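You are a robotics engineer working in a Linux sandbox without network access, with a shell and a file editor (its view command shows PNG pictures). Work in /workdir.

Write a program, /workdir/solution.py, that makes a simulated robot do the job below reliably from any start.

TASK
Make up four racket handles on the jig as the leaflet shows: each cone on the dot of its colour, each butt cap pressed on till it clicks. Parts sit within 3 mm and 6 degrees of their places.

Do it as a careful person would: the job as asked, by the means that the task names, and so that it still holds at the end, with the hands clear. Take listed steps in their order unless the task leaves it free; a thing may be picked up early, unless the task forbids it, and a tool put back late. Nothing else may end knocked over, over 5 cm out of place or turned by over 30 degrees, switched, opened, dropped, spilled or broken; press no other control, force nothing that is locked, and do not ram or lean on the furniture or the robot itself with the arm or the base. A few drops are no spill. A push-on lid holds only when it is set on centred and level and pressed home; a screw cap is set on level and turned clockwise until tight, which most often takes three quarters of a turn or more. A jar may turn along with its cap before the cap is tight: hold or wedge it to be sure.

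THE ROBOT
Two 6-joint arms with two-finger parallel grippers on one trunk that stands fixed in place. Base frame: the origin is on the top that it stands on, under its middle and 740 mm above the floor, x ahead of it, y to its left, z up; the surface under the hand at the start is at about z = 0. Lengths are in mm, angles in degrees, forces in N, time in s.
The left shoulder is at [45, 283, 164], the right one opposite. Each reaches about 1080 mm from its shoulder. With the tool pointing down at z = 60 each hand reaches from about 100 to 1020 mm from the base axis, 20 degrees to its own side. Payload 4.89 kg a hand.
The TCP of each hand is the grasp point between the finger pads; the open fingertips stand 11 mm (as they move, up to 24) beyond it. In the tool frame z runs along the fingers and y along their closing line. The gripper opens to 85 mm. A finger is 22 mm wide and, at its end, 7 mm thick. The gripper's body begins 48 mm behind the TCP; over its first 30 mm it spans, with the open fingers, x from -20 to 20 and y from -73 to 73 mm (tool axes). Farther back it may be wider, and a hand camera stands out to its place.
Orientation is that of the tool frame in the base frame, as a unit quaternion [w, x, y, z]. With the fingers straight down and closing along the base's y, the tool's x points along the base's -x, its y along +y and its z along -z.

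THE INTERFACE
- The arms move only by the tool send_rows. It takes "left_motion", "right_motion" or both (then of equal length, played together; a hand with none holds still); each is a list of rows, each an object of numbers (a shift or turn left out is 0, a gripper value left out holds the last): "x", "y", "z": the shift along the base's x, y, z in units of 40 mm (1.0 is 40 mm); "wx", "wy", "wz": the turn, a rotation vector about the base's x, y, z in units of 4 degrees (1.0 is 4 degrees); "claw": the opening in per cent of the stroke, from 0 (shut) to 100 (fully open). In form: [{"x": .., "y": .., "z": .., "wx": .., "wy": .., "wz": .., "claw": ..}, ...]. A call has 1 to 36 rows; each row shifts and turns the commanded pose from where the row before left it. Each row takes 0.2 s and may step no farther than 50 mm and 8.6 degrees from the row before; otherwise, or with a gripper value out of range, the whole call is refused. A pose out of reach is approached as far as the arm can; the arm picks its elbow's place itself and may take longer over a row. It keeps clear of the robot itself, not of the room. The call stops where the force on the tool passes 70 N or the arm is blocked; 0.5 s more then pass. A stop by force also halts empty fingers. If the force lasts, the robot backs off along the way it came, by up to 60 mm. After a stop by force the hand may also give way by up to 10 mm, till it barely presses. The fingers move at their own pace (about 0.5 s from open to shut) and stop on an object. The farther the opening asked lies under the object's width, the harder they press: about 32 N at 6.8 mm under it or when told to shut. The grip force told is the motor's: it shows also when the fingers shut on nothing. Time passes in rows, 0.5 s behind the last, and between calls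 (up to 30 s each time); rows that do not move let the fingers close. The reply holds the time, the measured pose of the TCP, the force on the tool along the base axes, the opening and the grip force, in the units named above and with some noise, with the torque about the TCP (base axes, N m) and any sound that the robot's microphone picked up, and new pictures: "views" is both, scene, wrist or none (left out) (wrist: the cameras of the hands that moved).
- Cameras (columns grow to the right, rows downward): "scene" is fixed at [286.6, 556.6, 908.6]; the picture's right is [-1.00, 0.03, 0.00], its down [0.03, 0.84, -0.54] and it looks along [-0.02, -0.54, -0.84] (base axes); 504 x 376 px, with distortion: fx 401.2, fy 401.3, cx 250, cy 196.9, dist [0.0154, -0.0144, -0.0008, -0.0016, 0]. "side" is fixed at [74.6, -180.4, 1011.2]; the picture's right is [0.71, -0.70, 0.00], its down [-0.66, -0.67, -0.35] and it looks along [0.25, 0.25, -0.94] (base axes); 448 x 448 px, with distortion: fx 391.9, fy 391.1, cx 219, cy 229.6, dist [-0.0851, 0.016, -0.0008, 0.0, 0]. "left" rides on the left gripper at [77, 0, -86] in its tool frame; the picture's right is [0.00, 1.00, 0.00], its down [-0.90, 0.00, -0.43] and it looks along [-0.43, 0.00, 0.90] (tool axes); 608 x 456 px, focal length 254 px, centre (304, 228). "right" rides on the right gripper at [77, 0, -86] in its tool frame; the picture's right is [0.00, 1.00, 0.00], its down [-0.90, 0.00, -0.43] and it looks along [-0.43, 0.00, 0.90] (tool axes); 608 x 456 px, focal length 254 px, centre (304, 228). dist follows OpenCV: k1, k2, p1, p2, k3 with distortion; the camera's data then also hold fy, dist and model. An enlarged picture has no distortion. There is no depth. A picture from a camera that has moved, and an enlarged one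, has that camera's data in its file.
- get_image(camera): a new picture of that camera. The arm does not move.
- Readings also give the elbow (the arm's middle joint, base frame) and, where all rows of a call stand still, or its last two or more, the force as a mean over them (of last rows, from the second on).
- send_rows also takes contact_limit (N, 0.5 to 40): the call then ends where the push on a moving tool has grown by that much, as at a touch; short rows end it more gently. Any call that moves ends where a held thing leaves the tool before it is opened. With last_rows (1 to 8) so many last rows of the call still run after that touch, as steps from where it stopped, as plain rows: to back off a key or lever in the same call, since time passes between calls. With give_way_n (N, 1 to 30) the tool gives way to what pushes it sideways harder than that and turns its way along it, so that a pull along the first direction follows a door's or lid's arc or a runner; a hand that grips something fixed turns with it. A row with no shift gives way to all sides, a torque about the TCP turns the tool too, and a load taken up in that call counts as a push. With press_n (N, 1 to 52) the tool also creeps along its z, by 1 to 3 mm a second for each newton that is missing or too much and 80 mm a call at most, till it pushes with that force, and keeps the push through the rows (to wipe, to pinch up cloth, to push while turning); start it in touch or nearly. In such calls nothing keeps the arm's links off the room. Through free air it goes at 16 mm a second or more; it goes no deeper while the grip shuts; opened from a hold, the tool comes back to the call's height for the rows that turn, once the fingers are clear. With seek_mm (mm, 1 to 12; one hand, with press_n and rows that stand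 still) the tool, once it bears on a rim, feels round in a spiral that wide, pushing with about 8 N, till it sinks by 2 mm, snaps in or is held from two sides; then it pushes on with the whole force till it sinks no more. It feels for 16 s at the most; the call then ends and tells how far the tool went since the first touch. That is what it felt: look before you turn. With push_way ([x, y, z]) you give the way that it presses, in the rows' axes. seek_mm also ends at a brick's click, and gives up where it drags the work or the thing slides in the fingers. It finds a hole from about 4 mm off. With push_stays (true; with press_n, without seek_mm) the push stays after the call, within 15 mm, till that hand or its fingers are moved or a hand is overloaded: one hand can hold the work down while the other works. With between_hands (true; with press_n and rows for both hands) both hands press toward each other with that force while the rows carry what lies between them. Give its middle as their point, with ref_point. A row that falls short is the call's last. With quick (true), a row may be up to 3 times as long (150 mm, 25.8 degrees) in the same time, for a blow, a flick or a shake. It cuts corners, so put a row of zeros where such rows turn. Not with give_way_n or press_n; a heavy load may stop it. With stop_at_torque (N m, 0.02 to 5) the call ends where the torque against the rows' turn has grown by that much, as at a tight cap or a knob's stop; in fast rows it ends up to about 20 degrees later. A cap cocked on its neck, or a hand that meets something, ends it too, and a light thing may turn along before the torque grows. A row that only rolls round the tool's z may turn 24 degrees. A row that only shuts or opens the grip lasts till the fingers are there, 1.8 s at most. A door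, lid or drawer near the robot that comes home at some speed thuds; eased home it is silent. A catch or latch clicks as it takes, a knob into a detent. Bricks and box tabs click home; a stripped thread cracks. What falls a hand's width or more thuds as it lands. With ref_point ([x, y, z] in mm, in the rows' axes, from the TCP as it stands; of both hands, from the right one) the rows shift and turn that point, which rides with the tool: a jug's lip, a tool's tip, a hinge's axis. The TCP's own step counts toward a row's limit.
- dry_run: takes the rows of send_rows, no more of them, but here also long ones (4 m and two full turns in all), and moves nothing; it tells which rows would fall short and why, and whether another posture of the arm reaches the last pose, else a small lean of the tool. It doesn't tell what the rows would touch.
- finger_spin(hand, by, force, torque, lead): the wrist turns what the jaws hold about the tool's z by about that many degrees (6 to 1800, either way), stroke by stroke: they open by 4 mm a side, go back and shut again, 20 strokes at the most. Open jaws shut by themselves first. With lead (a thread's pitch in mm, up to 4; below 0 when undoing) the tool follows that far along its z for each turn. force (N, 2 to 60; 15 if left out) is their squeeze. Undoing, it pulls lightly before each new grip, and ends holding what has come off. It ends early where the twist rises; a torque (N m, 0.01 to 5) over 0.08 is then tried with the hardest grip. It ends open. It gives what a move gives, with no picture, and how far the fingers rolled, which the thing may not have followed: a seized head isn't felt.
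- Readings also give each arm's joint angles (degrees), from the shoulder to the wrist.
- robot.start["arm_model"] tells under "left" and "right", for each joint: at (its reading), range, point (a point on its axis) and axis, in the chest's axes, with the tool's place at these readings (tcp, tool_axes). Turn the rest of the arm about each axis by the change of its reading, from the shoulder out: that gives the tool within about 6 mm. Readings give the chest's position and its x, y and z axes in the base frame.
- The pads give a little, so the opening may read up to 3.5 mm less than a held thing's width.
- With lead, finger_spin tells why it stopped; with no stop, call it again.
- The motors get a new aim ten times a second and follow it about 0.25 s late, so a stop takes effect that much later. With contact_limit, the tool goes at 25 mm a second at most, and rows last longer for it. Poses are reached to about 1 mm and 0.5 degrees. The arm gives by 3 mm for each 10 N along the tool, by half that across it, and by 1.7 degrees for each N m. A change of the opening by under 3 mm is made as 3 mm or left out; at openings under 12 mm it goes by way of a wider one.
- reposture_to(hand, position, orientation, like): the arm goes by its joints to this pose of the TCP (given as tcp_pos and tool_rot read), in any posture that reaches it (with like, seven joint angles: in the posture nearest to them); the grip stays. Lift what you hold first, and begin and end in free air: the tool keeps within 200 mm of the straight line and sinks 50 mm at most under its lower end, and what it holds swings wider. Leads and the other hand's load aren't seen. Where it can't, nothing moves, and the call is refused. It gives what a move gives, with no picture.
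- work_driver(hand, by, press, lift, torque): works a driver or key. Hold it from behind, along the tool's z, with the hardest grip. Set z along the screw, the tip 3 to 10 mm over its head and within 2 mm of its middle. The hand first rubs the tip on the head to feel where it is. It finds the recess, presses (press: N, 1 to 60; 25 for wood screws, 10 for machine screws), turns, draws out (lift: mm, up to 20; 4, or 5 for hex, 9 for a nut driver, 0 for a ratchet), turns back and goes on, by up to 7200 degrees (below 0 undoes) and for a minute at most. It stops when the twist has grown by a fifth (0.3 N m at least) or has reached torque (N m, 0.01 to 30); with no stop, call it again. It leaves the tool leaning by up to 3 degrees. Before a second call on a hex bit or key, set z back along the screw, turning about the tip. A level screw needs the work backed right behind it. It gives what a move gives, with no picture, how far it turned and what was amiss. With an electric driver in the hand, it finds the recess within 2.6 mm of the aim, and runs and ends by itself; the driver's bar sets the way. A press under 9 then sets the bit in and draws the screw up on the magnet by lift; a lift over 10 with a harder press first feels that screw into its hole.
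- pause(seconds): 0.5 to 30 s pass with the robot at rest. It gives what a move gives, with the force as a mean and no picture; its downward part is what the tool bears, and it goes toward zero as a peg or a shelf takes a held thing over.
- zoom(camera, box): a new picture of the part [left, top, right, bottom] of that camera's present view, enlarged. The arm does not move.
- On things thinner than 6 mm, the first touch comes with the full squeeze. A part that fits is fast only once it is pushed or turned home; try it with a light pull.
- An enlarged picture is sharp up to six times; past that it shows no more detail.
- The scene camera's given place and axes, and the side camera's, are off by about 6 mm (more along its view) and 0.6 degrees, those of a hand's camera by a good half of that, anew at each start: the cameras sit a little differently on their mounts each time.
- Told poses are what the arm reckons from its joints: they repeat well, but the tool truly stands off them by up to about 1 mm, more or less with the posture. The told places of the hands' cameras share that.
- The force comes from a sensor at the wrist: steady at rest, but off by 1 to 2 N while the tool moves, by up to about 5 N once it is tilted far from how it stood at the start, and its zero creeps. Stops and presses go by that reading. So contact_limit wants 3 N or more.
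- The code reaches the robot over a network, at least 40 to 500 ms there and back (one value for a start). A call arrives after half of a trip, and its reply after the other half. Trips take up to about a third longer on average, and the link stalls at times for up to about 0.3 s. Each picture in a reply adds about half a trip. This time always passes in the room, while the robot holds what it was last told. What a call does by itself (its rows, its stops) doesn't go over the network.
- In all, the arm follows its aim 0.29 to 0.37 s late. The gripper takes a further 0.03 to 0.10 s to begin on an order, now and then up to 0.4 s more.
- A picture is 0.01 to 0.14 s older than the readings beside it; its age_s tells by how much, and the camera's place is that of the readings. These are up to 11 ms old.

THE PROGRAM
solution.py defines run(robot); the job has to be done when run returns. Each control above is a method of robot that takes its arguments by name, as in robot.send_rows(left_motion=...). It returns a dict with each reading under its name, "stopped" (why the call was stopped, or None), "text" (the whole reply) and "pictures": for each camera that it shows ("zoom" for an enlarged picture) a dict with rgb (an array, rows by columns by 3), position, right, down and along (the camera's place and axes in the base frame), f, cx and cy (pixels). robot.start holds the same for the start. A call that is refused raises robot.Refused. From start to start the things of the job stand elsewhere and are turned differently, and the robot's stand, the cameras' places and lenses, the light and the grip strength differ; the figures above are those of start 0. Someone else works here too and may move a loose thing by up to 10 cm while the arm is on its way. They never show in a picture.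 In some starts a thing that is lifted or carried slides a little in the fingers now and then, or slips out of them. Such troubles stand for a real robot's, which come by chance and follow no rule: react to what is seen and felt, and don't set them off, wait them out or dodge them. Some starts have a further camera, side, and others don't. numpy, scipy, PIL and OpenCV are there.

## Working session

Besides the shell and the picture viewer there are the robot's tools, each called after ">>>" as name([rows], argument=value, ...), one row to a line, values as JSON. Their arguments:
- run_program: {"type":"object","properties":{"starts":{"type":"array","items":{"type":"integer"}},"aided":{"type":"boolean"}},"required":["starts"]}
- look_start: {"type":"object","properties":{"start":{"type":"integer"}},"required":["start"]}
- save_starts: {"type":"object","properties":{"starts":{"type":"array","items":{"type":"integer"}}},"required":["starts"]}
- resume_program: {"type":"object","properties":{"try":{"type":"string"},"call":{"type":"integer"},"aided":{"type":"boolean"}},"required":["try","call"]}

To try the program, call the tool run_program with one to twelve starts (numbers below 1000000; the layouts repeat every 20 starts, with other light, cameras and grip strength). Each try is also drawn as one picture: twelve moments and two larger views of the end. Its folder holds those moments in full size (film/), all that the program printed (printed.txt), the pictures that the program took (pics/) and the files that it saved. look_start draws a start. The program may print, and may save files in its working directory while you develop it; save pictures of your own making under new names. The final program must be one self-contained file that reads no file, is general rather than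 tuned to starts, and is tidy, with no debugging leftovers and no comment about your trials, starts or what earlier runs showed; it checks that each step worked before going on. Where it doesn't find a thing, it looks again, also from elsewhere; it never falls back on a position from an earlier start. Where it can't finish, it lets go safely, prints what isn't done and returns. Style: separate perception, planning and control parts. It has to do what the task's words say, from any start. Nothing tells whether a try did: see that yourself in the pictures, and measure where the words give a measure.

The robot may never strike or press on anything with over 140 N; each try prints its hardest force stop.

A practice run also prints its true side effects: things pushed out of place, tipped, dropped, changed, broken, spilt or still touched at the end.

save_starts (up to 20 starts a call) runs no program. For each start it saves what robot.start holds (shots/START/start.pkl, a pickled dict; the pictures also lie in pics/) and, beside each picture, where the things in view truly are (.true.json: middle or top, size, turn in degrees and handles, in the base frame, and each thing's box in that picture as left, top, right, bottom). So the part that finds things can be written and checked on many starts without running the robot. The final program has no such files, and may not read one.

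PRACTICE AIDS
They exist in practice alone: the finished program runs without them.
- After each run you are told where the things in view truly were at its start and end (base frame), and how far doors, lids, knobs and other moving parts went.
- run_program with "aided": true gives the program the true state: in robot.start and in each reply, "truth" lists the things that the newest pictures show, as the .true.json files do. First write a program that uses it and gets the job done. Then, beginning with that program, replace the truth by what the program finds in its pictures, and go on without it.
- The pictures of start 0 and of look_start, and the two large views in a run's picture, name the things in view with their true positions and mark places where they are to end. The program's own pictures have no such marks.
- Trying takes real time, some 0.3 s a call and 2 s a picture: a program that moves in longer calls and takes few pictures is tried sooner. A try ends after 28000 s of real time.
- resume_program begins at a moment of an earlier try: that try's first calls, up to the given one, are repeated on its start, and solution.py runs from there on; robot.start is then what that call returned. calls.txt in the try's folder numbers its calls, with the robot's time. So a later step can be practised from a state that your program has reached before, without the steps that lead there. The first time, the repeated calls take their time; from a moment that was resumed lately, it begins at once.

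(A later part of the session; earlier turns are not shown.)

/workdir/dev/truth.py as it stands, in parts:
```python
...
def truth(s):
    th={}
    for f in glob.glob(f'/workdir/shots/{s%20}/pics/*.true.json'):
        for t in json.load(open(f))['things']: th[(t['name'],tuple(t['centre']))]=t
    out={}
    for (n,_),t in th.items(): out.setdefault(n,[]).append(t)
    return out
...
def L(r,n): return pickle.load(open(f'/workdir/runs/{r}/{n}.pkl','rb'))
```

```bash
cd /workdir && cat src/c_planning.py
```

```text
# ======================================================================================
# Planning: grasps, ways in and out of the work, and routes between them
# ======================================================================================

STANDOFF = 90.0        # the empty hand looks at a part from this far back
WORK_GAP = 3.0         # the least room that the hand needs at the work
TRAVEL_GAP = 22.0      # ... and the room that it keeps on its way
HEADROOM, SHELF_DEPTH = 645.0, 260.0   # the shelf over the back of the bench
STEEPEST = 58          # degrees that the tool may lean
POSTURE_SCALE = np.array([500, 400, 400, 250, 250, 90])   # mm of travel for each radian


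class Arm:
    """Kinematics of one arm with its elbow up.

    A posture is (bearing, rise of the upper arm, bend of the elbow, pitch, sway, roll) in radians.
    """

    def __init__(self, model, chest):
        base, shoulder, _, elbow, wrist, hub, flange = np.array(model["point"]) + chest
        across, last = np.array(model["axis"])[[1, 6]]
        centre = flange + (hub - flange) @ last * last
        self.shoulder = np.array([base[0], base[1], shoulder[2]])
        self.offset = (centre - base) @ across
        self.upper, self.fore = (length(np.cross(link, across))
                                 for link in (elbow - shoulder, wrist - elbow))
        self.wrist, self.hand = length(centre - hub), length(model["tcp"] + chest - centre)
        self.column = rod(self.shoulder * (1, 1, 0), self.shoulder, 68)

    @staticmethod
    def plane(bearing):
        cos, sin = np.cos(bearing), np.sin(bearing)
        return np.stack([cos, sin, 0 * cos], -1), np.stack([-sin, cos, 0 * cos], -1)

    def posture(self, poses):
        """The postures for tool poses, and which of them the arm can take with some to spare."""
        x, z = poses[..., :3, 0], poses[..., :3, 2]
        centre = poses[..., :3, 3] - self.hand * z - self.shoulder
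        radius = np.maximum(length(centre[..., :2]), abs(self.offset))
        bearing = np.arctan2(centre[..., 1], centre[..., 0]) - np.arcsin(self.offset / radius)
        ahead, across = self.plane(bearing)
        link = np.cross(z, across)
        link /= length(link)[..., None] + 1e-9
        wrist = centre - self.wrist * link
        out, up = np.sum(wrist * ahead, -1), wrist[..., 2]
        bend = np.arccos(np.clip((out ** 2 + up ** 2 - self.upper ** 2 - self.fore ** 2)
                                 / (2 * self.upper * self.fore), -1, 1))
        rise = np.arctan2(up, out) + np.arctan2(self.fore * np.sin(bend),
                                                self.upper + self.fore * np.cos(bend))
        pitch = np.arctan2(link[..., 2], np.sum(link * ahead, -1))
        sway = np.arcsin(np.clip(np.sum(z * across, -1), -1, 1))
        roll = np.arctan2(np.sum(x * np.cross(link, z), -1), -np.sum(x * link, -1))
        fine = ((radius > abs(self.offset) + 25) & (bend > np.radians(22)) & (bend < np.radians(156))
                & (np.abs(roll) < np.radians(166)))
        return np.stack([bearing, rise, bend, pitch, sway, roll], -1), fine

    def chain(self, postures):
        """The tool poses of postures, and the arm's links as (start, end, radius)."""
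        bearing, rise, bend, pitch, sway, roll = np.moveaxis(postures, -1, 0)
        ahead, across = self.plane(bearing)

        def raised(angle):
            return np.cos(angle)[..., None] * ahead + np.sin(angle)[..., None] * (0, 0, 1)

        inward = np.sign(self.offset) * across
        shoulder = self.shoulder + 0 * ahead
        elbow = shoulder + self.upper * raised(rise)
        wrist = elbow + self.fore * raised(rise - bend)
        link = raised(pitch)
        hub = wrist + self.offset * across
        centre = hub + self.wrist * link
        z = np.cos(sway)[..., None] * raised(pitch - np.pi / 2) + np.sin(sway)[..., None] * across
        x = np.sin(roll)[..., None] * np.cross(link, z) - np.cos(roll)[..., None] * link
        poses = np.zeros(bearing.shape + (4, 4))
        poses[..., :3, :] = np.stack([x, np.cross(z, x), z, centre + self.hand * z], -1)
        poses[..., 3, 3] = 1
        return poses, [(shoulder, shoulder + 158 * inward, 68),
                       (shoulder + 138 * inward, elbow + 138 * inward, 58),
                       (elbow + 158 * inward, elbow + 7 * inward, 66),
                       (elbow + 7 * inward, wrist + 7 * inward, 48),
                       (wrist - 10 * inward, hub, 50),
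                       (hub - 15 * link, centre, 50),
                       (centre - 15 * z, centre + (self.hand - 112) * z, 46)]

    def body(self, pose):
        """The arm as things, with its tool at a pose."""
        return [self.column] + [rod(*link) for link in self.chain(self.posture(pose)[0])[1]]


@lru_cache(maxsize=None)
def skin(shape):
    return np.vstack([piece.skin(6 if piece in shape.body else 14) for piece in shape.pieces])


@dataclass(eq=False)
class Grasp:
    held: np.ndarray     # the part's pose in the tool frame
    opening: int         # of the fingers as they come and go
    cost: float


@lru_cache(maxsize=None)
def grasps(shape):
    """Grasps across two flats, pitched about the closing line and more or less deep."""
    below_top, deepest = {CONE: (8, 8), HANDLE: (18, 16), CAP: (7.5, 2.5)}[shape]
    tip = fingertip(shape.width)
    pads = [(0, deepest, 0), (0, min(deepest, 4) - 1, 0.8)]
    pads += [(side * 6, depth, cost) for side in (-1, 1)
             for depth, cost in ((min(deepest, 6), 0.5), (1, 1.2))]
    return [Grasp(shift(aside, 0, tip - depth) @ DOWN @ turn(y=pitch) @ shift(z=below_top - shape.top),
                  round(shape.width + spare), cost + spare_cost)
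            for pitch, (aside, depth, cost), (spare, spare_cost)
            in product(range(-180, 180, 15), pads, ((15, 0), (10, 1.5)))]


def lean_cost(tools):
    degrees = lean(-tools[..., :3, 2])
    return np.where(degrees > STEEPEST, np.inf, 0.8 * (degrees / 15) ** 1.5)


@dataclass(eq=False)
class Access:
    """A way to the work: the part's pose there, the tool's pose, and what it costs."""
    part: np.ndarray
    tool: np.ndarray
    posture: np.ndarray
    cost: float


@dataclass(eq=False)
class Plan:
    side: str
    part: Thing
    grasp: Grasp
    pick: Access
    cost: float


class Planner:
    def __init__(self, bench, arms, tool_pose):
        self.bench, self.arms, self.tool_pose = bench, arms, tool_pose
        self.parks = {side: shift(127, 188 * sign, 680) @ DOWN for side, sign in SIDES.items()}
        self.parked = {side: arms[side].body(pose) + [Thing(gripper(85), pose)]
                       for side, pose in self.parks.items()}

    def present(self, side):
        return self.arms[side].posture(self.tool_pose(side))[0]

    def gaps(self, side, postures, opening, load=None):
        """For each posture the room between the arm and each obstacle; the other arm is parked."""
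        arm = self.arms[side]
        tools, links = arm.chain(postures)
        carried = skin(gripper(opening))
        if load is not None:
            carried = np.vstack([carried, carry(load.pose, skin(load.shape)[::2])])
        hand = carry(tools, carried)
        balls, radii = [], []
        for start, end, radius in links:
            for share in np.linspace(0, 1, int(length(end - start).max() / 35) + 2):
                balls.append(start + share * (end - start))
                radii.append(radius)
        points = np.concatenate([hand, np.stack(balls, 1)], 1)
        radii = np.concatenate([np.zeros(len(carried)), radii])
        x, y, z = np.moveaxis(points, -1, 0)
        (_, right), (wall, left) = self.bench.low, self.bench.high
        room = (z, wall - x, left - y, y - right, np.maximum(wall - SHELF_DEPTH - x, HEADROOM - z))
        columns = [(gap - radii).min(1) for gap in room] + [arm.column.distance(hand).min(1)]
        low = points.min(0) - radii[:, None] - TRAVEL_GAP
        high = points.max(0) + radii[:, None] + TRAVEL_GAP
        others = [thing for name in SIDES if name != side for thing in self.parked[name]]
        for thing in self.bench.things() + others:
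            for piece in thing.shape.pieces:
                corners = carry(thing.pose, piece.corners)
                near = ((high > corners.min(0)) & (low < corners.max(0))).all(1)
                local = (points[:, near] - thing.pose[:3, 3]) @ thing.pose[:3, :3]
                columns.append((piece.distance(local) - radii[near]).min(1, initial=TRAVEL_GAP))
        return np.minimum(np.stack(columns, 1), TRAVEL_GAP)

    def accesses(self, side, parts, held, opening, rise, back=0.0):
        """The ways, cheapest first, to have the tool at a part that has one of several poses.

        The empty hand comes or goes along the tool's z. The full hand goes straight up by `rise`
        and from there along the tool's z by `back`.
        """
        tools = parts @ inverse(held)
        costs = lean_cost(tools)
        parts, tools, costs = (array[np.isfinite(costs)] for array in (parts, tools, costs))
        steps = [(0, 0)] + [(up, 0) for up in np.linspace(rise / 4, rise, 4)] + [(rise, back)]
        steps += [(0, STANDOFF * share) for share in (0.15, 0.35, 0.65, 1)]
        tracks = np.stack([shift(z=up) @ tools @ shift(z=-off) for up, off in steps], 1)
        postures, fine = self.arms[side].posture(tracks)
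        found = []
        for i in np.flatnonzero(fine.all(1)):
            gaps = self.gaps(side, postures[i], opening).min(0)
            if gaps.min() >= WORK_GAP:
                bends = np.degrees(postures[i, :, 2])
                strain = max(45 - bends.min(), 0) / 15 + max(bends.max() - 148, 0) / 8
                crowding = 3 * np.sum(np.maximum(1 - gaps / 16, 0) ** 2)
                found.append(Access(parts[i], tools[i], postures[i, 0], costs[i] + strain + crowding))
        return sorted(found, key=lambda access: access.cost)

    @staticmethod
    def travel_cost(start, end):
        return length((end - start) * POSTURE_SCALE) / 700

    def by_effort(self, side, accesses):
        """Accesses in the order of their cost with the way there."""
        here = self.present(side)
        return sorted(accesses, key=lambda access: access.cost + self.travel_cost(here, access.posture))

    def lift(self, part):
        """How far a part has to rise to be free of pegs, pins and the parts beside it."""
        lowest = carry(part.pose, part.shape.corners)[:, 2].min()
        on_jig = self.bench.ground(part.centre) == JIG_TOP
        return max((PIN_TOP + 25 if on_jig else 68 if part.shape is HANDLE else 85) - lowest, 30)

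    def plans(self, parts, goals, rise, back, sides):
        """Yields the ways, cheapest first, to take one of the parts so that it can go to a goal.

        `sides` gives the hands that may do it, each with what it costs to use it.
        """
        waiting = []
        for part, grasp in product(parts, grasps(parts[0].shape)):
            to_tool = inverse(grasp.held)
            least = lean_cost(part.variants() @ to_tool).min() + lean_cost(goals @ to_tool).min()
            if np.isfinite(least):
                waiting += [(least + grasp.cost + cost, side, part, grasp) for side, cost in sides.items()]
        ready, places = [], {}
        for least, side, part, grasp in sorted(waiting, key=lambda entry: entry[0]):
            while ready and ready[0].cost < least + 3.5:
                yield ready.pop(0)
            picks = self.accesses(side, part.variants(), grasp.held, grasp.opening, self.lift(part))
            if picks and (side, grasp) not in places:
                places[side, grasp] = self.accesses(side, goals, grasp.held, grasp.opening, rise, back)
            for pick in picks if places.get((side, grasp)) else []:
                onward = min(place.cost + self.travel_cost(pick.posture, place.posture) / 2
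                             for place in places[side, grasp])
                there = self.travel_cost(self.present(side), pick.posture)
                ready.append(Plan(side, part, grasp, pick,
                                  sides[side] + grasp.cost + there + pick.cost + onward))
            ready.sort(key=lambda plan: plan.cost)
        yield from ready

    def rests(self, part, tilt, near):
        """Poses at a tilt in which a part can be put down on the free top, within both arms' reach."""
        spots = grid((180, -360), (self.bench.high[0] - 150, 360), 30).reshape(-1, 3)
        room = np.min([thing.distance(spots + (0, 0, 10)) for thing in self.bench.things()], axis=0)
        reach = np.min([length((spots - arm.shoulder)[:, :2]) for arm in self.arms.values()], axis=0)
        needed = 45 + part.shape.top / 2 * (tilt > 0)
        costs = length(spots - near) + 20 * np.maximum(needed - room, 0) + 3 * np.maximum(340 - reach, 0)
        spot = shift(*spots[costs.argmin()])
        return np.concatenate([replace(part, pose=spot @ pose).variants()
                               for pose in attitudes(part.shape, tilt)[::3]])

    @staticmethod
    def between(start, end, step):
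        count = int(length((end - start) * POSTURE_SCALE) / step) + 2
        return np.linspace(start, end, count)

    def route(self, side, goal, opening, load=None):
        """The legs, each a run of tool poses, that take a hand to a goal clear of everything."""
        arm = self.arms[side]
        ends = np.array([self.present(side), arm.posture(goal)[0]])
        random = np.random.default_rng(0)
        detours = arm.chain(ends[0] + random.random((90, 1)) * (ends[1] - ends[0]))[0]
        detours[:, :3, 3] += random.uniform((-130, -130, -20), (130, 130, 170), (90, 3))
        above = [shift(z=up) @ pose for pose in arm.chain(ends)[0] for up in (30, 70, 120, 180)]
        postures, fine = arm.posture(np.concatenate([above, detours]))
        nodes = np.vstack([ends, postures[fine]])
        gaps = self.gaps(side, nodes, opening, load)
        free = (gaps >= np.minimum(gaps[0], gaps[1]) - 1).all(1)
        nodes, gaps = nodes[free], gaps[free]
        costs = length((nodes[:, None] - nodes) * POSTURE_SCALE) + 40
        clear = set()
        for _ in range(400):
            before = dijkstra(costs, indices=0, return_predecessors=True)[1]
            if before[1] < 0:
                break
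            path = [1]
            while path[0] != 0:
                path.insert(0, before[path[0]])
            legs = list(zip(path, path[1:]))
            for a, b in (leg for leg in legs if leg not in clear):
                passing = self.gaps(side, self.between(nodes[a], nodes[b], 12), opening, load)
                if (passing < np.minimum(gaps[a], gaps[b]) - 2).any():
                    costs[a, b] = costs[b, a] = 0
                    break
                clear.add((a, b))
            else:
                return [arm.chain(self.between(nodes[a], nodes[b], 4))[0] for a, b in legs]
        return None
```

```bash
cd /workdir && cat dev/lib.py dev/truth.py dev/p3.py dev/p1.py dev/base.py; cat solution.py; ls runs
```

```text
import sys,glob,pickle,time
sys.path.insert(0,'/workdir/dev')
from truth import *
exec(compile(''.join(open(f).read() for f in sorted(glob.glob('/workdir/src/*.py'))),'/workdir/src_all.py','exec'))
open('/workdir/src_all.py','w').write(''.join(open(f).read() for f in sorted(glob.glob('/workdir/src/*.py'))))
np.set_printoptions(precision=2,suppress=True,linewidth=170)
def toolpose(r,h):
    q=r[h+'_tool_rot']; T=shift(*r[h+'_tcp_pos']); T[:3,:3]=Rotation.from_quat([q[1],q[2],q[3],q[0]]).as_matrix(); return T
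def draw(rgb,view,things,area=None,k=1):
    im=cv2.resize(np.ascontiguousarray(rgb[...,::-1]),None,fx=k,fy=k,interpolation=cv2.INTER_CUBIC)
    if area is not None:
        m=cv2.resize(area,None,fx=k,fy=k)<.5; im[m]=im[m]*.6+(70,0,40)
    for t in things:
        pl=inverse(view.eye)@t.pose; p,n=outline(view,t.shape,pl,70)
        for u in view.pixels(carry(pl,p))*k-.5:
            if np.abs(u).max()<1e4: cv2.circle(im,tuple((u*16).round().astype(int)),12,(255,0,255),-1,cv2.LINE_AA,4)
        u=view.project(t.centre)*k
        if np.abs(u).max()<1e4: cv2.putText(im,f'{t.score:.2f}',tuple(u.astype(int)),0,.4,(255,255,0),1)
    return im
import json,glob,pickle,numpy as np
def truth(s):
    th={}
    for f in glob.glob(f'/workdir/shots/{s%20}/pics/*.true.json'):
        for t in json.load(open(f))['things']: th[(t['name'],tuple(t['centre']))]=t
    out={}
    for (n,_),t in th.items(): out.setdefault(n,[]).append(t)
    return out
OV={15:'008_start15',**{s:f'009_start{s}' for s in (2,4,7,10,12,14,17,18)},}
def L(r,n): return pickle.load(open(f'/workdir/runs/{r}/{n}.pkl','rb'))
from lib import *
st=pickle.load(open('shots/15/start.pkl','rb'))
arms={h:Arm(st['arm_model'][h],np.array(st['chest position'])) for h in SIDES}
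def do(s):
    r=OV[s]; wholes=[];tiles=[];pics=[]
    rd=L(r,'o_left')['r']; masks=[t for h in SIDES for t in arms[h].body(toolpose(rd,h))[:5]+[Thing(gripper(85),toolpose(rd,h))]]
    for h in SIDES:
        c=Camera(); p=L(r,'o_'+h)['pic']; w=View(p,c,masks); wholes.append(w); w.rgb=p['rgb']
        for i in range(3):
            p=L(r,f'o_{h}{i}')['pic']; v=View(p,c,masks,w); v.rgb=p['rgb']; tiles.append(v)
    b=Bench(); t0=time.time(); survey(wholes,tiles,b); t=truth(s)
    print('==',s,round(time.time()-t0,1),b.low,b.high,b.dots,[(c.shape.name,c.pose[:2,3]) for c in b.clutter],'leaf',t['handle leaflet'][0]['centre'][0]-96,t['handle leaflet'][0]['centre'][1])
    names={'cone':'handle cone','handle':'wooden handle','butt cap':'butt cap','jig':'handle jig'}
    out=[]
    for th in [b.jig]+b.boards+b.loose:
        c=t.get(names.get(th.shape.name,th.shape.name))
        if not c: out.append(f'{th.label} {th.score:.2f} ?'); continue
        k=min(c,key=lambda k:length(th.centre[:2]-k['centre'][:2])); e=length(th.centre[:2]-k['centre'][:2])
        out.append(f"{th.label.replace('butt ','').replace(' cone','')} {th.score:.2f} e{e:.0f}"+(f' h{heading(th.pose):.0f}' if th.shape is TRAY else '')+(f" T{th.tilt:.0f}/{k['tilt']}" if th.tilt>8 or k['tilt'] else ''))
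    print('  ',len(b.loose),'; '.join(out))
    return b,wholes,tiles
if __name__=='__main__':
    ims=[]
    for s in [int(a) for a in sys.argv[1:]] or OV:
        b,w,t=do(s); ims.append(np.hstack([draw(v.rgb,v,[b.jig]+b.boards+b.loose,v.open_area(b.clutter)) for v in (w[0],t[1],t[4])]))
    cv2.imwrite('v/a.png',np.vstack(ims[:3]))
from lib import *
ims=[]
cams={h:Camera() for h in SIDES}
for h in SIDES:
    View(L('006_start0','s'+h[0])['pic'],cams[h])
    d=np.load(f'dev/cal0_{h}.npy'); cams[h].mount=shift(*d[:3])@turn(*-d[3:])
def V(n,h,run='010_start0'):
    d=L(run,n+'z'); f=L(run,n); T=toolpose(f['r'],h); g=Thing(gripper(round(f['r'][h+'_width'])),T)
    w=View(f['pic'],cams[h],[g]); return View(d['pic'],cams[h],[g],w),w,T,d['pic']['rgb'],f['pic']['rgb']
def hand(n):
    d=L('010_start0',n); return min(SIDES,key=lambda h:length(np.array(d['r'][h+'_tcp_pos'])-d['pic']['position']))
for n,shape,col,dz in [('c0',CONE,'red',57),('h1',HANDLE,None,140),('k0',CAP,None,31)]:
    h=hand(n); v,w,T,rgb,frgb=V(n,h); a=v.open_area()
    for e in ([0,0,0,0],[3,0,0,0],[0,0,4,0],[-2,0,3,5]):
        t=Thing(shape,T@shift(*e[:3])@turn(y=e[3])@shift(z=dz)@DOWN,col); t0=time.time()
        f=fit(v,a,t,[3,.3,4,1,5,1],4,T,T[:3,3]+T[:3,2]*15); H=inverse(T)@f.pose
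        print(n,e,H[:3,3],H[:3,2]*57.3,round(f.score,2),round(time.time()-t0,2))
    ims.append(draw(rgb,v,[f],a))
    j=fit(w,w.open_area([f]),Thing(JIG,shift(262,72)@turn(z=-88)),resting_spread(JIG),6); print('jig',j.pose[:3,3],heading(j.pose),j.score)
    ims.append(draw(frgb,w,[j],w.open_area([f])))
for n,shape,col,p in [('c1',CONE,'red',(260,110,26)),('h0',HANDLE,None,(290,309,8)),('h2',HANDLE,None,(260,110,64)),('k0',HANDLE,None,(260,110,64)),('k1',CAP,None,(260,110,203.5))]:
    h=hand(n); v,w,T,rgb,frgb=V(n,h); a=v.open_area()
    for e in ([0,0,0,0],[3,0,0,10],[0,2,4,-10]):
        t=Thing(shape,shift(*p)@shift(*e[:3])@turn(z=e[3]),col)
        f=fit(v,a,t,[8,8,6,2,2,20],4); print(n,e,f.pose[:3,3],f.pose[:3,2]*57.3,heading(f.pose).round(1),round(f.score,2))
    ims.append(draw(rgb,v,[f],a))
ims.append(ims[0]*0)
cv2.imwrite('v/a.png',np.vstack([np.hstack(ims[i:i+3]) for i in range(0,12,3)]))
import numpy as np, pickle, cv2
from scipy.spatial.transform import Rotation as Rot
np.set_printoptions(precision=2,suppress=True,linewidth=160)
DOWN=np.diag([-1.,1,-1])
def rz(a): return Rot.from_euler('z',a,degrees=True).as_matrix()
def ry(a): return Rot.from_euler('y',a,degrees=True).as_matrix()
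def rx(a): return Rot.from_euler('x',a,degrees=True).as_matrix()
def proj(pic,P):
    d=np.asarray(P,float)-pic['position']; z=d@pic['along']
    return np.stack([pic['cx']+pic['f']*(d@pic['right'])/z,pic['cy']+pic['f']*(d@pic['down'])/z],-1)
class B:
    def __init__(s,robot):
        s.robot=robot; s.r=robot.start; s.n=0
    def pose(s,h):
        q=s.r[h+'_tool_rot']; return np.array(s.r[h+'_tcp_pos']),Rot.from_quat([q[1],q[2],q[3],q[0]]).as_matrix()
    def show(s,h,tag=''):
        p,R=s.pose(h); r=s.r
        extra=[l for l in r['text'].split('\n') if not l.startswith(('time','left','right','chest'))]
        print(tag,h,'t',r['time'],p,'z',R[:,2].round(3),'F',r[h+'_ft_force'],'T',r[h+'_ft_torque'],'w',r[h+'_width'],r[h+'_grasp_force'],r['stopped'],extra)
    def send(s,h,rows,**kw):
        s.r=s.robot.send_rows(**{h+'_motion':rows},**kw); return s.r
    def rows(s,h,p,R,step=45,claw=None):
        p0,R0=s.pose(h); R=R0 if R is None else R
        d=np.array(p)-p0; w=np.degrees(Rot.from_matrix(R@R0.T).as_rotvec())
        n=int(max(np.ceil(np.linalg.norm(d)/step),np.ceil(np.linalg.norm(w)/8),1))
        row=dict(x=d[0]/n/40,y=d[1]/n/40,z=d[2]/n/40,wx=w[0]/n/4,wy=w[1]/n/4,wz=w[2]/n/4)
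        if claw is not None: row['claw']=claw/.85
        return [row]*n
    def go(s,h,p,R=None,step=45,claw=None,hold=2,**kw):
        s.send(h,s.rows(h,p,R,step,claw)+[{'x':0}]*hold,**kw); s.show(h,'go')
    def claw(s,h,w):
        s.send(h,[{'claw':w/.85},{'x':0},{'x':0}]); s.show(h,'claw')
    def keep(s,pic,name):
        pickle.dump(dict(pic=pic,r={k:v for k,v in s.r.items() if k!='pictures'}),open(name+'.pkl','wb')); cv2.imwrite(name+'.png',pic['rgb'][...,::-1])
    def pic(s,c,name):
        r=s.robot.get_image(camera=c); p=r['pictures'][c]; s.keep(p,name); return p
    def zoom(s,c,full,P,size,name):
        u=proj(full,P); w=size; h=size*.75
        l=float(np.clip(u[0]-w/2,0,608-w)); t=float(np.clip(u[1]-h/2,0,456-h))
        p=s.robot.zoom(camera=c,box=[round(l),round(t),round(l+w),round(t+h)])['pictures']['zoom']; s.keep(p,name); return p
import numpy as np, pickle, cv2
from scipy.spatial.transform import Rotation as Rot
np.set_printoptions(precision=2,suppress=True,linewidth=160)
DOWN=np.diag([-1.,1,-1])
def rz(a): return Rot.from_euler('z',a,degrees=True).as_matrix()
def ry(a): return Rot.from_euler('y',a,degrees=True).as_matrix()
def rx(a): return Rot.from_euler('x',a,degrees=True).as_matrix()
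def proj(pic,P):
    d=np.asarray(P,float)-pic['position']; z=d@pic['along']
    return np.stack([pic['cx']+pic['f']*(d@pic['right'])/z,pic['cy']+pic['f']*(d@pic['down'])/z],-1)
class B:
    def __init__(s,robot):
        s.robot=robot; s.r=robot.start; s.n=0
    def pose(s,h):
        q=s.r[h+'_tool_rot']; return np.array(s.r[h+'_tcp_pos']),Rot.from_quat([q[1],q[2],q[3],q[0]]).as_matrix()
    def show(s,h,tag=''):
        p,R=s.pose(h); r=s.r
        extra=[l for l in r['text'].split('\n') if not l.startswith(('time','left','right','chest'))]
        print(tag,h,'t',r['time'],p,'z',R[:,2].round(3),'F',r[h+'_ft_force'],'T',r[h+'_ft_torque'],'w',r[h+'_width'],r[h+'_grasp_force'],r['stopped'],extra)
    def send(s,h,rows,**kw):
        s.r=s.robot.send_rows(**{h+'_motion':rows},**kw); return s.r
    def rows(s,h,p,R,step=45,claw=None):
        p0,R0=s.pose(h); R=R0 if R is None else R
        d=np.array(p)-p0; w=np.degrees(Rot.from_matrix(R@R0.T).as_rotvec())
        n=int(max(np.ceil(np.linalg.norm(d)/step),np.ceil(np.linalg.norm(w)/8),1))
        row=dict(x=d[0]/n/40,y=d[1]/n/40,z=d[2]/n/40,wx=w[0]/n/4,wy=w[1]/n/4,wz=w[2]/n/4)
        if claw is not None: row['claw']=claw/.85
        return [row]*n
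    def go(s,h,p,R=None,step=45,claw=None,hold=2,**kw):
        s.send(h,s.rows(h,p,R,step,claw)+[{'x':0}]*hold,**kw); s.show(h,'go')
    def claw(s,h,w):
        s.send(h,[{'claw':w/.85},{'x':0},{'x':0}]); s.show(h,'claw')
    def keep(s,pic,name):
        pickle.dump(dict(pic=pic,r={k:v for k,v in s.r.items() if k!='pictures'}),open(name+'.pkl','wb')); cv2.imwrite(name+'.png',pic['rgb'][...,::-1])
    def pic(s,c,name):
        r=s.robot.get_image(camera=c); p=r['pictures'][c]; s.keep(p,name); return p
    def zoom(s,c,full,P,size,name):
        u=proj(full,P); w=size; h=size*.75
        l=float(np.clip(u[0]-w/2,0,608-w)); t=float(np.clip(u[1]-h/2,0,456-h))
        p=s.robot.zoom(camera=c,box=[round(l),round(t),round(l+w),round(t+h)])['pictures']['zoom']; s.keep(p,name); return p
def run(robot):
    b=B(robot); show=b.show; quiet=lambda *a:None; b.show=quiet
    b.go('right',[336,-200,250],DOWN); b.go('left',[370,260,300],DOWN,claw=42)
    def exact(h,p,R):
        b.go(h,p,R); b.go(h,p,R)
    off={'right':np.array([-.7,-1.1,0]),'left':np.array([0,.4,0])}
    h='right'; o=off[h]
    exact(h,o+[308,-238,130],DOWN); b.claw(h,42); b.go(h,o+[308,-238,65],DOWN,step=20); b.claw(h,0)
    b.go(h,[308,-238,200],DOWN); b.go(h,[380,-100,300],rz(90)@DOWN)
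    b.go('left',[380,60,300],rx(-65)@rz(-90)@DOWN); f=b.pic('left','s0'); b.zoom('left',f,[380,-100,265],102,'cone_side')
    b.go('left',[370,260,300],DOWN)
    b.go(h,[300,-100,250],DOWN);exact(h,o+[260,110,190],DOWN)
    for i in range(26):
        b.send(h,[{'z':-1/40}]*4); r=b.r; print(r['right_tcp_pos'],r['right_ft_force'],r['right_ft_torque'],r['right_width'])
        if i in (12,18): f=b.pic(h,f'd{i}')
        if r['right_ft_force'][2]>15: break
    b.claw(h,42); b.go(h,[260,110,200],DOWN)
    R=rz(18)@DOWN
    exact(h,o+[246,-143,150],R); b.go(h,o+[246,-143,38],R,step=20); b.claw(h,0); show(h,'held')
    b.go(h,[246,-143,200],R); b.go(h,[380,-100,290],rz(90)@DOWN)
    b.go('left',[380,60,300],rx(-65)@rz(-90)@DOWN); f=b.pic('left','s1'); b.zoom('left',f,[380,-100,265],102,'cap_side')
002_start1
003_start0
004_start0
005_start0
006_start0
007_start15
008_start15
009_start10
009_start12
009_start14
009_start17
009_start18
009_start2
009_start4
009_start7
010_start0
011_start0
```

View /workdir/start0/pics/000_scene.png

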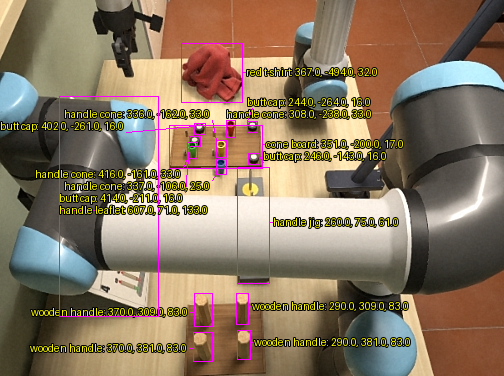

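```bash
cd /workdir && python - <<'E'
import sys; sys.path.insert(0,'dev')
from truth import *
t=truth(0)
for n,v in t.items():
    for k in v[:2]: print(n,{a:b for a,b in k.items() if a not in('name','box')})
for s in range(20):
    if s==6: continue
    t=truth(s)
    print(s,{n:len(v) for n,v in t.items()})
    for n in ('handle jig','cone board','handle board','handle leaflet'):
        for k in t.get(n,[]): print('   ',n,k['centre'],k.get('turn',k.get('yaw')),end='')
    print()
    print('    tilted',[(n,k['centre'],k['tilt']) for n,v in t.items() for k in v if k.get('tilt') and n in('handle cone','butt cap','wooden handle')])
E
```

```text
handle jig {'centre': [260.0, 75.0, 61.0], 'size': [290.0, 70.0, 121.0], 'yaw': -90.0, 'tilt': 0, 'foot_top_z': [0.0, 121.0]}
handle cone {'centre': [416.0, -161.0, 33.0], 'size': [26.0, 26.0, 49.0], 'yaw': 6.0, 'tilt': 0, 'foot_top_z': [8.0, 57.0]}
handle cone {'centre': [308.0, -238.0, 33.0], 'size': [26.0, 26.0, 49.0], 'yaw': 64.0, 'tilt': 0, 'foot_top_z': [8.0, 57.0]}
wooden handle {'centre': [290.0, 381.0, 83.0], 'size': [24.0, 24.0, 150.0], 'yaw': 90.0, 'tilt': 0, 'foot_top_z': [8.0, 158.0]}
wooden handle {'centre': [290.0, 309.0, 83.0], 'size': [24.0, 24.0, 150.0], 'yaw': 90.0, 'tilt': 0, 'foot_top_z': [8.0, 158.0]}
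butt cap {'centre': [246.0, -143.0, 16.0], 'size': [29.0, 29.0, 15.0], 'yaw': -72.0, 'tilt': 0, 'foot_top_z': [8.0, 23.0]}
butt cap {'centre': [244.0, -264.0, 16.0], 'size': [29.0, 29.0, 15.0], 'yaw': -162.0, 'tilt': 0, 'foot_top_z': [8.0, 23.0]}
handle leaflet {'centre': [607.0, 71.0, 133.0], 'size': [420.0, 193.0, 265.0], 'yaw': -89.0, 'tilt': 0, 'foot_top_z': [0.0, 265.0]}
cone board {'centre': [351.0, -200.0, 17.0], 'size': [150.0, 260.0, 33.0], 'yaw': -91.0, 'tilt': 0, 'foot_top_z': [0.0, 33.0]}
red t-shirt {'centre': [367.0, -494.0, 32.0], 'corners': [[268.0, -450.0, 2.0], [438.0, -594.0, 4.0], [468.0, -545.0, 4.0], [320.0, -377.0, 8.0]], 'top_z': 111.0, 'own_corners': [[446.0, -490.0, 1.0], [374.0, -498.0, 1.0], [318.0, -396.0, 1.0], [422.0, -571.0, 1.0]], 'lies_open': 0.21, 'neck': [283.0, -472.0, 5.0]}
0 {'handle jig': 1, 'handle cone': 4, 'wooden handle': 4, 'butt cap': 4, 'handle leaflet': 1, 'cone board': 1, 'red t-shirt': 1}
    handle jig [260.0, 75.0, 61.0] -90.0    cone board [351.0, -200.0, 17.0] -91.0    handle leaflet [607.0, 71.0, 133.0] -89.0
    tilted []
1 {'handle jig': 1, 'handle cone': 4, 'wooden handle': 4, 'butt cap': 4, 'handle leaflet': 1, 'cone board': 1, 'red t-shirt': 1}
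    handle jig [160.0, 75.0, 61.0] -90.0    cone board [250.0, -195.0, 17.0] -90.0    handle leaflet [510.0, 88.0, 133.0] -91.0
    tilted [('butt cap', [310.0, -281.0, 12.0], 19), ('butt cap', [314.0, -110.0, 12.0], 21)]
2 {'handle jig': 1, 'handle cone': 4, 'wooden handle': 4, 'butt cap': 4, 'handle leaflet': 1, 'handle board': 1, 'cone board': 1}
    handle jig [158.0, 210.0, 61.0] -169.0    cone board [300.0, -145.0, 17.0] -90.0    handle board [280.0, 395.0, 22.0] -90.0    handle leaflet [561.0, 75.0, 133.0] -91.0
    tilted [('butt cap', [286.0, -230.0, 12.0], 21), ('butt cap', [252.0, -58.0, 12.0], 18)]
3 {'handle jig': 1, 'handle cone': 4, 'wooden handle': 4, 'butt cap': 4, 'handle leaflet': 1, 'handle board': 1, 'cone board': 1}
    handle jig [206.0, 151.0, 61.0] -103.0    cone board [300.0, -145.0, 17.0] -90.0    handle board [280.0, 395.0, 22.0] -90.0    handle leaflet [549.0, 138.0, 133.0] -91.0
    tilted [('butt cap', [263.0, -56.0, 12.0], 18)]
4 {'handle jig': 1, 'handle cone': 4, 'wooden handle': 4, 'butt cap': 4, 'handle leaflet': 1, 'cone board': 1, 'handle board': 1}
    handle jig [160.0, 125.0, 61.0] -90.0    cone board [250.0, -145.0, 17.0] -90.0    handle board [244.0, 391.0, 22.0] -92.0    handle leaflet [513.0, 81.0, 133.0] -88.0
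    tilted [('butt cap', [204.0, -60.0, 12.0], 21)]
5 {'handle jig': 1, 'handle cone': 4, 'wooden handle': 4, 'butt cap': 4, 'handle leaflet': 1, 'cone board': 1, 'handle board': 1}
    handle jig [219.0, 87.0, 61.0] 161.0    cone board [300.0, -145.0, 17.0] -90.0    handle board [280.0, 395.0, 22.0] -90.0    handle leaflet [565.0, 105.0, 133.0] -87.0
    tilted [('butt cap', [373.0, -230.0, 12.0], 20)]
7 {'handle jig': 1, 'handle cone': 4, 'wooden handle': 4, 'butt cap': 4, 'handle leaflet': 1, 'cone board': 1, 'red t-shirt': 1}
    handle jig [151.0, 44.0, 61.0] -100.0    cone board [250.0, -245.0, 17.0] -90.0    handle leaflet [519.0, 17.0, 133.0] -88.0
    tilted []
8 {'handle jig': 1, 'handle cone': 4, 'wooden handle': 4, 'butt cap': 4, 'handle leaflet': 1, 'cone board': 1, 'handle board': 1}
    handle jig [210.0, 125.0, 61.0] -90.0    cone board [303.0, -150.0, 17.0] -90.0    handle board [280.0, 395.0, 22.0] -90.0    handle leaflet [570.0, 141.0, 133.0] -88.0
    tilted [('butt cap', [236.0, -232.0, 13.0], 24), ('butt cap', [300.0, -66.0, 13.0], 22)]
9 {'handle jig': 1, 'handle cone': 4, 'wooden handle': 4, 'butt cap': 4, 'handle leaflet': 1, 'handle board': 1, 'cone board': 1}
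    handle jig [160.0, 121.0, 61.0] 170.0    cone board [250.0, -195.0, 17.0] -90.0    handle board [256.0, 340.0, 22.0] -93.0    handle leaflet [510.0, 72.0, 133.0] -90.0
    tilted []
10 {'handle jig': 1, 'handle cone': 4, 'wooden handle': 4, 'butt cap': 4, 'handle leaflet': 1, 'cone board': 1, 'handle board': 1}
    handle jig [282.0, 54.0, 61.0] -123.0    cone board [400.0, -195.0, 17.0] -90.0    handle board [386.0, 341.0, 22.0] -87.0    handle leaflet [649.0, 87.0, 133.0] -91.0
    tilted [('butt cap', [325.0, -281.0, 12.0], 20), ('butt cap', [417.0, -114.0, 13.0], 27)]
11 {'handle jig': 1, 'handle cone': 4, 'wooden handle': 4, 'butt cap': 4, 'handle leaflet': 1, 'cone board': 1, 'red t-shirt': 1}
    handle jig [206.0, 122.0, 61.0] -13.0    cone board [300.0, -195.0, 17.0] -90.0    handle leaflet [560.0, 59.0, 133.0] -91.0
    tilted [('butt cap', [296.0, -106.0, 12.0], 17)]
12 {'handle jig': 1, 'handle cone': 4, 'wooden handle': 4, 'butt cap': 4, 'handle leaflet': 1, 'cone board': 1, 'red t-shirt': 1}
    handle jig [147.0, 156.0, 61.0] 173.0    cone board [300.0, -245.0, 17.0] -90.0    handle leaflet [568.0, -38.0, 133.0] -90.0
    tilted [('butt cap', [244.0, -330.0, 12.0], 21), ('butt cap', [262.0, -165.0, 14.0], 29)]
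13 {'handle jig': 1, 'handle cone': 4, 'wooden handle': 4, 'butt cap': 4, 'handle leaflet': 1, 'cone board': 1, 'handle board': 1}
    handle jig [167.0, 168.0, 61.0] 5.0    cone board [300.0, -195.0, 17.0] -90.0    handle board [332.0, 344.0, 22.0] -89.0    handle leaflet [562.0, -4.0, 133.0] -92.0
    tilted [('butt cap', [250.0, -113.0, 13.0], 25)]
14 {'handle jig': 1, 'handle cone': 4, 'wooden handle': 4, 'butt cap': 4, 'handle leaflet': 1, 'cone board': 1, 'red t-shirt': 1}
    handle jig [167.0, 50.0, 61.0] -109.0    cone board [250.0, -195.0, 17.0] -90.0    handle leaflet [500.0, 51.0, 133.0] -90.0
    tilted [('handle cone', [280.0, -95.0, 10.0], 80)]
15 {'handle jig': 1, 'handle cone': 4, 'wooden handle': 4, 'butt cap': 4, 'red t-shirt': 1, 'handle leaflet': 1, 'handle board': 1}
    handle jig [318.0, -114.0, 61.0] 26.0    handle board [398.0, 195.0, 22.0] -96.0    handle leaflet [661.0, -106.0, 133.0] -90.0
    tilted [('butt cap', [369.0, -433.0, 12.0], 18)]
16 {'handle jig': 1, 'handle cone': 4, 'wooden handle': 4, 'butt cap': 4, 'handle board': 1, 'handle leaflet': 1, 'cone board': 1}
    handle jig [321.0, 215.0, 61.0] -18.0    cone board [400.0, -145.0, 17.0] -90.0    handle board [380.0, 395.0, 22.0] -90.0    handle leaflet [654.0, 149.0, 133.0] -88.0
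    tilted []
17 {'handle jig': 1, 'handle cone': 4, 'wooden handle': 4, 'butt cap': 4, 'handle leaflet': 1, 'cone board': 1, 'handle board': 1}
    handle jig [210.0, 175.0, 61.0] -90.0    cone board [300.0, -95.0, 17.0] -90.0    handle board [280.0, 445.0, 22.0] -90.0    handle leaflet [564.0, 145.0, 133.0] -88.0
    tilted [('butt cap', [413.0, -8.0, 12.0], 19)]
18 {'handle jig': 1, 'handle cone': 4, 'wooden handle': 4, 'butt cap': 4, 'handle leaflet': 1, 'red t-shirt': 1, 'handle board': 1}
    handle jig [160.0, -25.0, 61.0] -90.0    handle board [230.0, 245.0, 22.0] -90.0    handle leaflet [507.0, -47.0, 133.0] -89.0
    tilted []
19 {'handle jig': 1, 'handle cone': 4, 'wooden handle': 4, 'butt cap': 4, 'handle leaflet': 1, 'red t-shirt': 1, 'handle board': 1}
    handle jig [160.0, -25.0, 61.0] -90.0    handle board [246.0, 244.0, 22.0] -89.0    handle leaflet [512.0, -60.0, 133.0] -93.0
    tilted [('butt cap', [338.0, -379.0, 13.0], 21), ('butt cap', [231.0, -211.0, 13.0], 22)]
```

```bash
cd /workdir && head -c 5000 runs/010_start0/printed.txt; echo; echo ......; grep -h -o "stopped[^\]]*\|heard[^']*" -r runs/*/printed.txt | sort | uniq -c | head -20; python - <<'E'
import sys; sys.path.insert(0,'dev')
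from truth import *
for h in ('right','left'):
    for i in range(3):
        p=L('009_start2',f'o_{h}{i}')['pic']; k=p['f']/254.3; print(h,i,k,304-p['cx']/k,228-p['cy']/k,608/k,456/k)
for s in range(20):
    if s==6: continue
    st=pickle.load(open(f'shots/{s}/start.pkl','rb')); print(s,st['left_tcp_pos'],st['right_tcp_pos'],st['left_tool_rot'],st['right_tool_rot'],st['chest position'])
E
```

```text
x [336.1 336.1 336.1 337.6 337.5 337.5 337.5 337.5 338.4 338.3 338.3 338.3] 
z [249.7 251.  250.9 250.9 250.9 250.9 251.8 251.7 251.7 251.7 251.7 252.4] 
wx [0.   0.   0.   0.46 0.46 0.46 0.46 0.46 1.03 1.03 1.03 1.03] [-199.4 -199.4 -199.4 -199.6 -199.5 -199.5 -199.5 -199.5 -199.7 -199.6 -199.6 -199.6]
wz [0.   0.   0.   0.46 0.46 0.46 0.46 0.46 1.03 1.03 1.03 1.03] 
held right t 74.5 [ 307.3 -239.1   65.8] z [-0.01 -0.01 -1.  ] F [-0.7, 0.6, -0.6] T [-0.08, -0.11, -0.02] w 26.0 31.4 None []
down right t 84.6 [259.2 109.  159.9] z [ 0.  0. -1.] F [-1.4, 0.8, 0.9] T [-0.09, -0.11, 0.0] w 25.2 32.1 None []
down right t 87.3 [259.1 109.1 125.4] z [ 0.  0. -1.] F [-1.0, 1.5, -0.8] T [-0.12, -0.07, -0.03] w 25.2 32.1 stopped in row 9 (right hand): the force on the tool changed by as much as was asked; the commanded pose now lies on the row's line, as far along as the tool got ["stopped in row 9 (right hand): the force on the tool changed by as much as was asked; the commanded pose now lies on the row's line, as far along as the tool got"]
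down right t 89.6 [259.1 109.2 121.3] z [ 0.  0. -1.] F [-0.9, 1.8, 0.1] T [-0.18, -0.09, -0.02] w 25.2 31.8 stopped in row 7 (right hand): the force on the tool changed by as much as was asked; the commanded pose now lies on the row's line, as far along as the tool got ["stopped in row 7 (right hand): the force on the tool changed by as much as was asked; the commanded pose now lies on the row's line, as far along as the tool got"]
held left t 106.2 [370.2 309.1 147.7] z [ 0.  0. -1.] F [0.4, 0.3, 1.0] T [0.03, 0.04, 0.0] w 24.1 32.0 None []
down left t 117.7 [260.1 110.4 246.6] z [-0.  0. -1.] F [1.1, -0.2, 0.8] T [0.04, -0.17, 0.0] w 24.1 31.8 None []
down left t 119.8 [260.5 110.4 221.7] z [-0.01  0.   -1.  ] F [0.2, -0.5, 0.0] T [0.09, -0.03, 0.01] w 24.1 31.3 None []
down left t 125.2 [260.8 110.6 203.8] z [-0.01  0.   -1.  ] F [0.3, 0.0, 1.4] T [0.06, 0.06, 0.01] w 24.1 32.1 stopped in row 22 (left hand): the force on the tool changed by as much as was asked; the commanded pose now lies on the row's line, as far along as the tool got ["stopped in row 22 (left hand): the force on the tool changed by as much as was asked; the commanded pose now lies on the row's line, as far along as the tool got"]
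held right t 141.4 [ 414.3 -211.7   38.9] z [ 0.    0.01 -1.  ] F [-1.6, -2.8, 14.8] T [0.36, -0.09, 0.01] w 29.2 31.5 None []
down right t 158.6 [259.7 109.6 235.2] z [-0.  0. -1.] F [-0.4, 1.5, 1.6] T [-0.2, -0.09, -0.02] w 29.2 31.6 stopped in row 21 (right hand): the force on the tool changed by as much as was asked; the commanded pose now lies on the row's line, as far along as the tool got ["stopped in row 21 (right hand): the force on the tool changed by as much as was asked; the commanded pose now lies on the row's line, as far along as the tool got"]
press10 right t 161.2 [259.7 109.9 234.7] z [ 0.  0. -1.] F [-0.6, 1.1, 9.7] T [-0.14, -0.1, -0.02] w 29.2 32.0 None []
press20 right t 163.8 [259.8 109.9 233.8] z [ 0.01  0.01 -1.  ] F [-0.4, 1.2, 19.9] T [-0.02, -0.18, -0.02] w 29.2 32.0 None ['heard: snap']
press30 right t 166.6 [260.  110.5 232.2] z [ 0.01  0.01 -1.  ] F [-0.3, 0.2, 29.2] T [-0.09, -0.06, -0.01] w 29.2 32.1 None []
press40 right t 169.2 [260.2 110.2 217.5] z [ 0.01  0.01 -1.  ] F [-0.8, -0.4, 30.7] T [-0.11, -0.09, 0.0] w 28.9 31.6 None []
press50 right t 171.9 [260.3 110.8 188. ] z [ 0.    0.01 -1.  ] F [-1.0, -1.1, 38.2] T [-0.26, 0.08, -0.02] w 26.8 30.5 None []
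time: 171.9
left_tcp_pos: [329.7, 329.7, 300.0]
left_tool_rot: [0.002, 0.0, 1.0, -0.002]
left_ft_force: [-0.2, -1.2, -0.2]
left_mean force: [-0.12, -1.04, -0.22]
left_ft_torque: [0.19, -0.06, 0.01]
left_width: 41.6
left_grasp_force: 0.0
left_joint angles: [-9.8, -34.5, 0.0, 120.5, 86.1, 89.8, -9.8]
left_elbow: [-175.9, 372.2, 513.9]
right_tcp_pos: [260.3, 110.8, 188.0]
right_tool_rot: [0.002, 0.002, 1.0, 0.003]
right_ft_force: [-1.0, -1.1, 38.2]
right_mean force: [-0.34, 0.1, 30.25]
right_ft_torque: [-0.26, 0.08, -0.02]
right_width: 26.8
right_grasp_force: 30.5
right_joint angles: [55.6, 12.0, 0.0, 100.6, 112.9, 89.9, 55.9]
right_elbow: [103.9, -343.0, 580.1]
right joints allow a turn about the tool's z of: [120.0, -230.0]
chest position: [0.0, -0.0, 163.8]
chest axes: [[1.0, 0.0, 0.0003], [0.0, 1.0, 0.0001], [-0.0003, -0.0001, 1.0]]

......
      1 heard: snap
     10 stopped 
      3 stopped'
right 0 2.375147463625639 40.016390728476836 89.98751655629138 255.9841059602649 191.9880794701987
right 1 2.375147463625639 176.00794701986754 89.98751655629138 255.9841059602649 191.9880794701987
right 2 2.375147463625639 311.99950331125825 89.98751655629138 255.9841059602649 191.9880794701987
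left 0 2.375147463625639 40.016390728476836 89.98751655629138 255.9841059602649 191.9880794701987
left 1 2.375147463625639 176.00794701986754 89.98751655629138 255.9841059602649 191.9880794701987
left 2 2.375147463625639 311.99950331125825 89.98751655629138 255.9841059602649 191.9880794701987
0 [548.0, 232.1, 316.3] [546.6, -269.0, 256.8] [-0.001, 0.0, 1.0, 0.001] [0.0, 0.0, 1.0, 0.0] [0.0, -0.0, 163.8]
1 [527.0, 193.4, 281.0] [513.1, -282.1, 271.6] [0.0, 0.0, 1.0, 0.0] [-0.001, 0.0, 1.0, 0.0] [-0.3, 0.0, 164.0]
2 [520.1, 452.7, 350.9] [557.3, -65.6, 337.9] [0.001, 0.001, 1.0, 0.001] [-0.001, 0.0, 1.0, 0.0] [0.1, 0.0, 164.0]
3 [549.2, 420.9, 252.1] [559.4, -43.3, 278.1] [0.0, 0.0, 1.0, 0.0] [0.0, 0.0, 1.0, 0.0] [0.0, -0.0, 164.0]
4 [531.5, 274.3, 286.6] [370.6, -118.6, 358.0] [0.0, 0.0, 1.0, 0.0] [0.001, 0.0, 1.0, -0.001] [-0.2, -0.0, 164.1]
5 [621.2, 380.1, 268.9] [554.4, -86.4, 290.4] [0.0, 0.0, 1.0, -0.001] [0.0, 0.0, 1.0, 0.0] [0.1, -0.1, 163.9]
7 [471.8, 51.3, 271.5] [476.3, -296.8, 253.3] [0.0, 0.0, 1.0, 0.0] [0.001, 0.0, 1.0, 0.0] [0.1, -0.1, 163.9]
8 [575.6, 348.5, 251.9] [528.9, -186.9, 304.1] [0.0, 0.0, 1.0, 0.0] [0.0, 0.0, 1.0, 0.0] [-0.1, -0.0, 163.9]
9 [470.0, 305.9, 255.8] [585.6, -183.4, 249.4] [0.0, 0.0, 1.0, -0.001] [-0.001, 0.0, 1.0, 0.0] [-0.0, 0.1, 164.1]
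10 [514.7, 223.3, 349.0] [653.4, -281.8, 271.7] [0.0, 0.0, 1.0, 0.0] [0.0, 0.0, 1.0, 0.0] [0.1, 0.1, 163.9]
11 [532.8, 342.9, 284.8] [513.1, -281.9, 272.0] [0.0, 0.0, 1.0, 0.0] [0.0, 0.0, 1.0, 0.0] [-0.0, -0.0, 164.1]
12 [507.9, 238.5, 358.1] [513.3, -281.7, 272.5] [0.0, 0.0, 1.0, 0.0] [0.001, -0.001, 1.0, 0.0] [-0.1, -0.1, 164.3]
13 [630.8, 348.7, 285.1] [547.8, -118.7, 307.3] [0.0, 0.0, 1.0, 0.0] [-0.001, 0.0, 1.0, -0.001] [-0.2, 0.0, 164.0]
14 [515.8, 220.7, 314.4] [512.6, -282.0, 272.2] [0.0, 0.0, 1.0, 0.0] [-0.001, 0.001, 1.0, 0.0] [0.0, -0.3, 163.9]
15 [474.6, 4.1, 276.2] [494.4, -595.2, 257.4] [0.0, 0.0, 1.0, -0.001] [0.0, 0.0, 1.0, 0.0] [-0.0, -0.0, 164.0]
16 [489.6, 345.8, 274.7] [473.4, -33.2, 351.8] [-0.001, 0.0, 1.0, 0.0] [0.0, -0.001, 1.0, 0.0] [0.0, -0.2, 164.0]
17 [581.9, 431.4, 327.7] [552.7, -99.2, 278.9] [0.0, 0.001, 1.0, 0.0] [0.0, 0.001, 1.0, 0.0] [0.1, -0.2, 164.0]
18 [474.5, -5.3, 229.8] [469.4, -550.3, 277.8] [0.0, 0.0, 1.0, 0.0] [0.001, 0.0, 1.0, 0.0] [0.1, -0.0, 163.8]
19 [474.5, -9.1, 229.5] [420.5, -592.1, 282.2] [0.0, 0.0, 1.0, 0.0] [0.0, -0.001, 1.0, -0.001] [-0.1, -0.1, 164.1]
```

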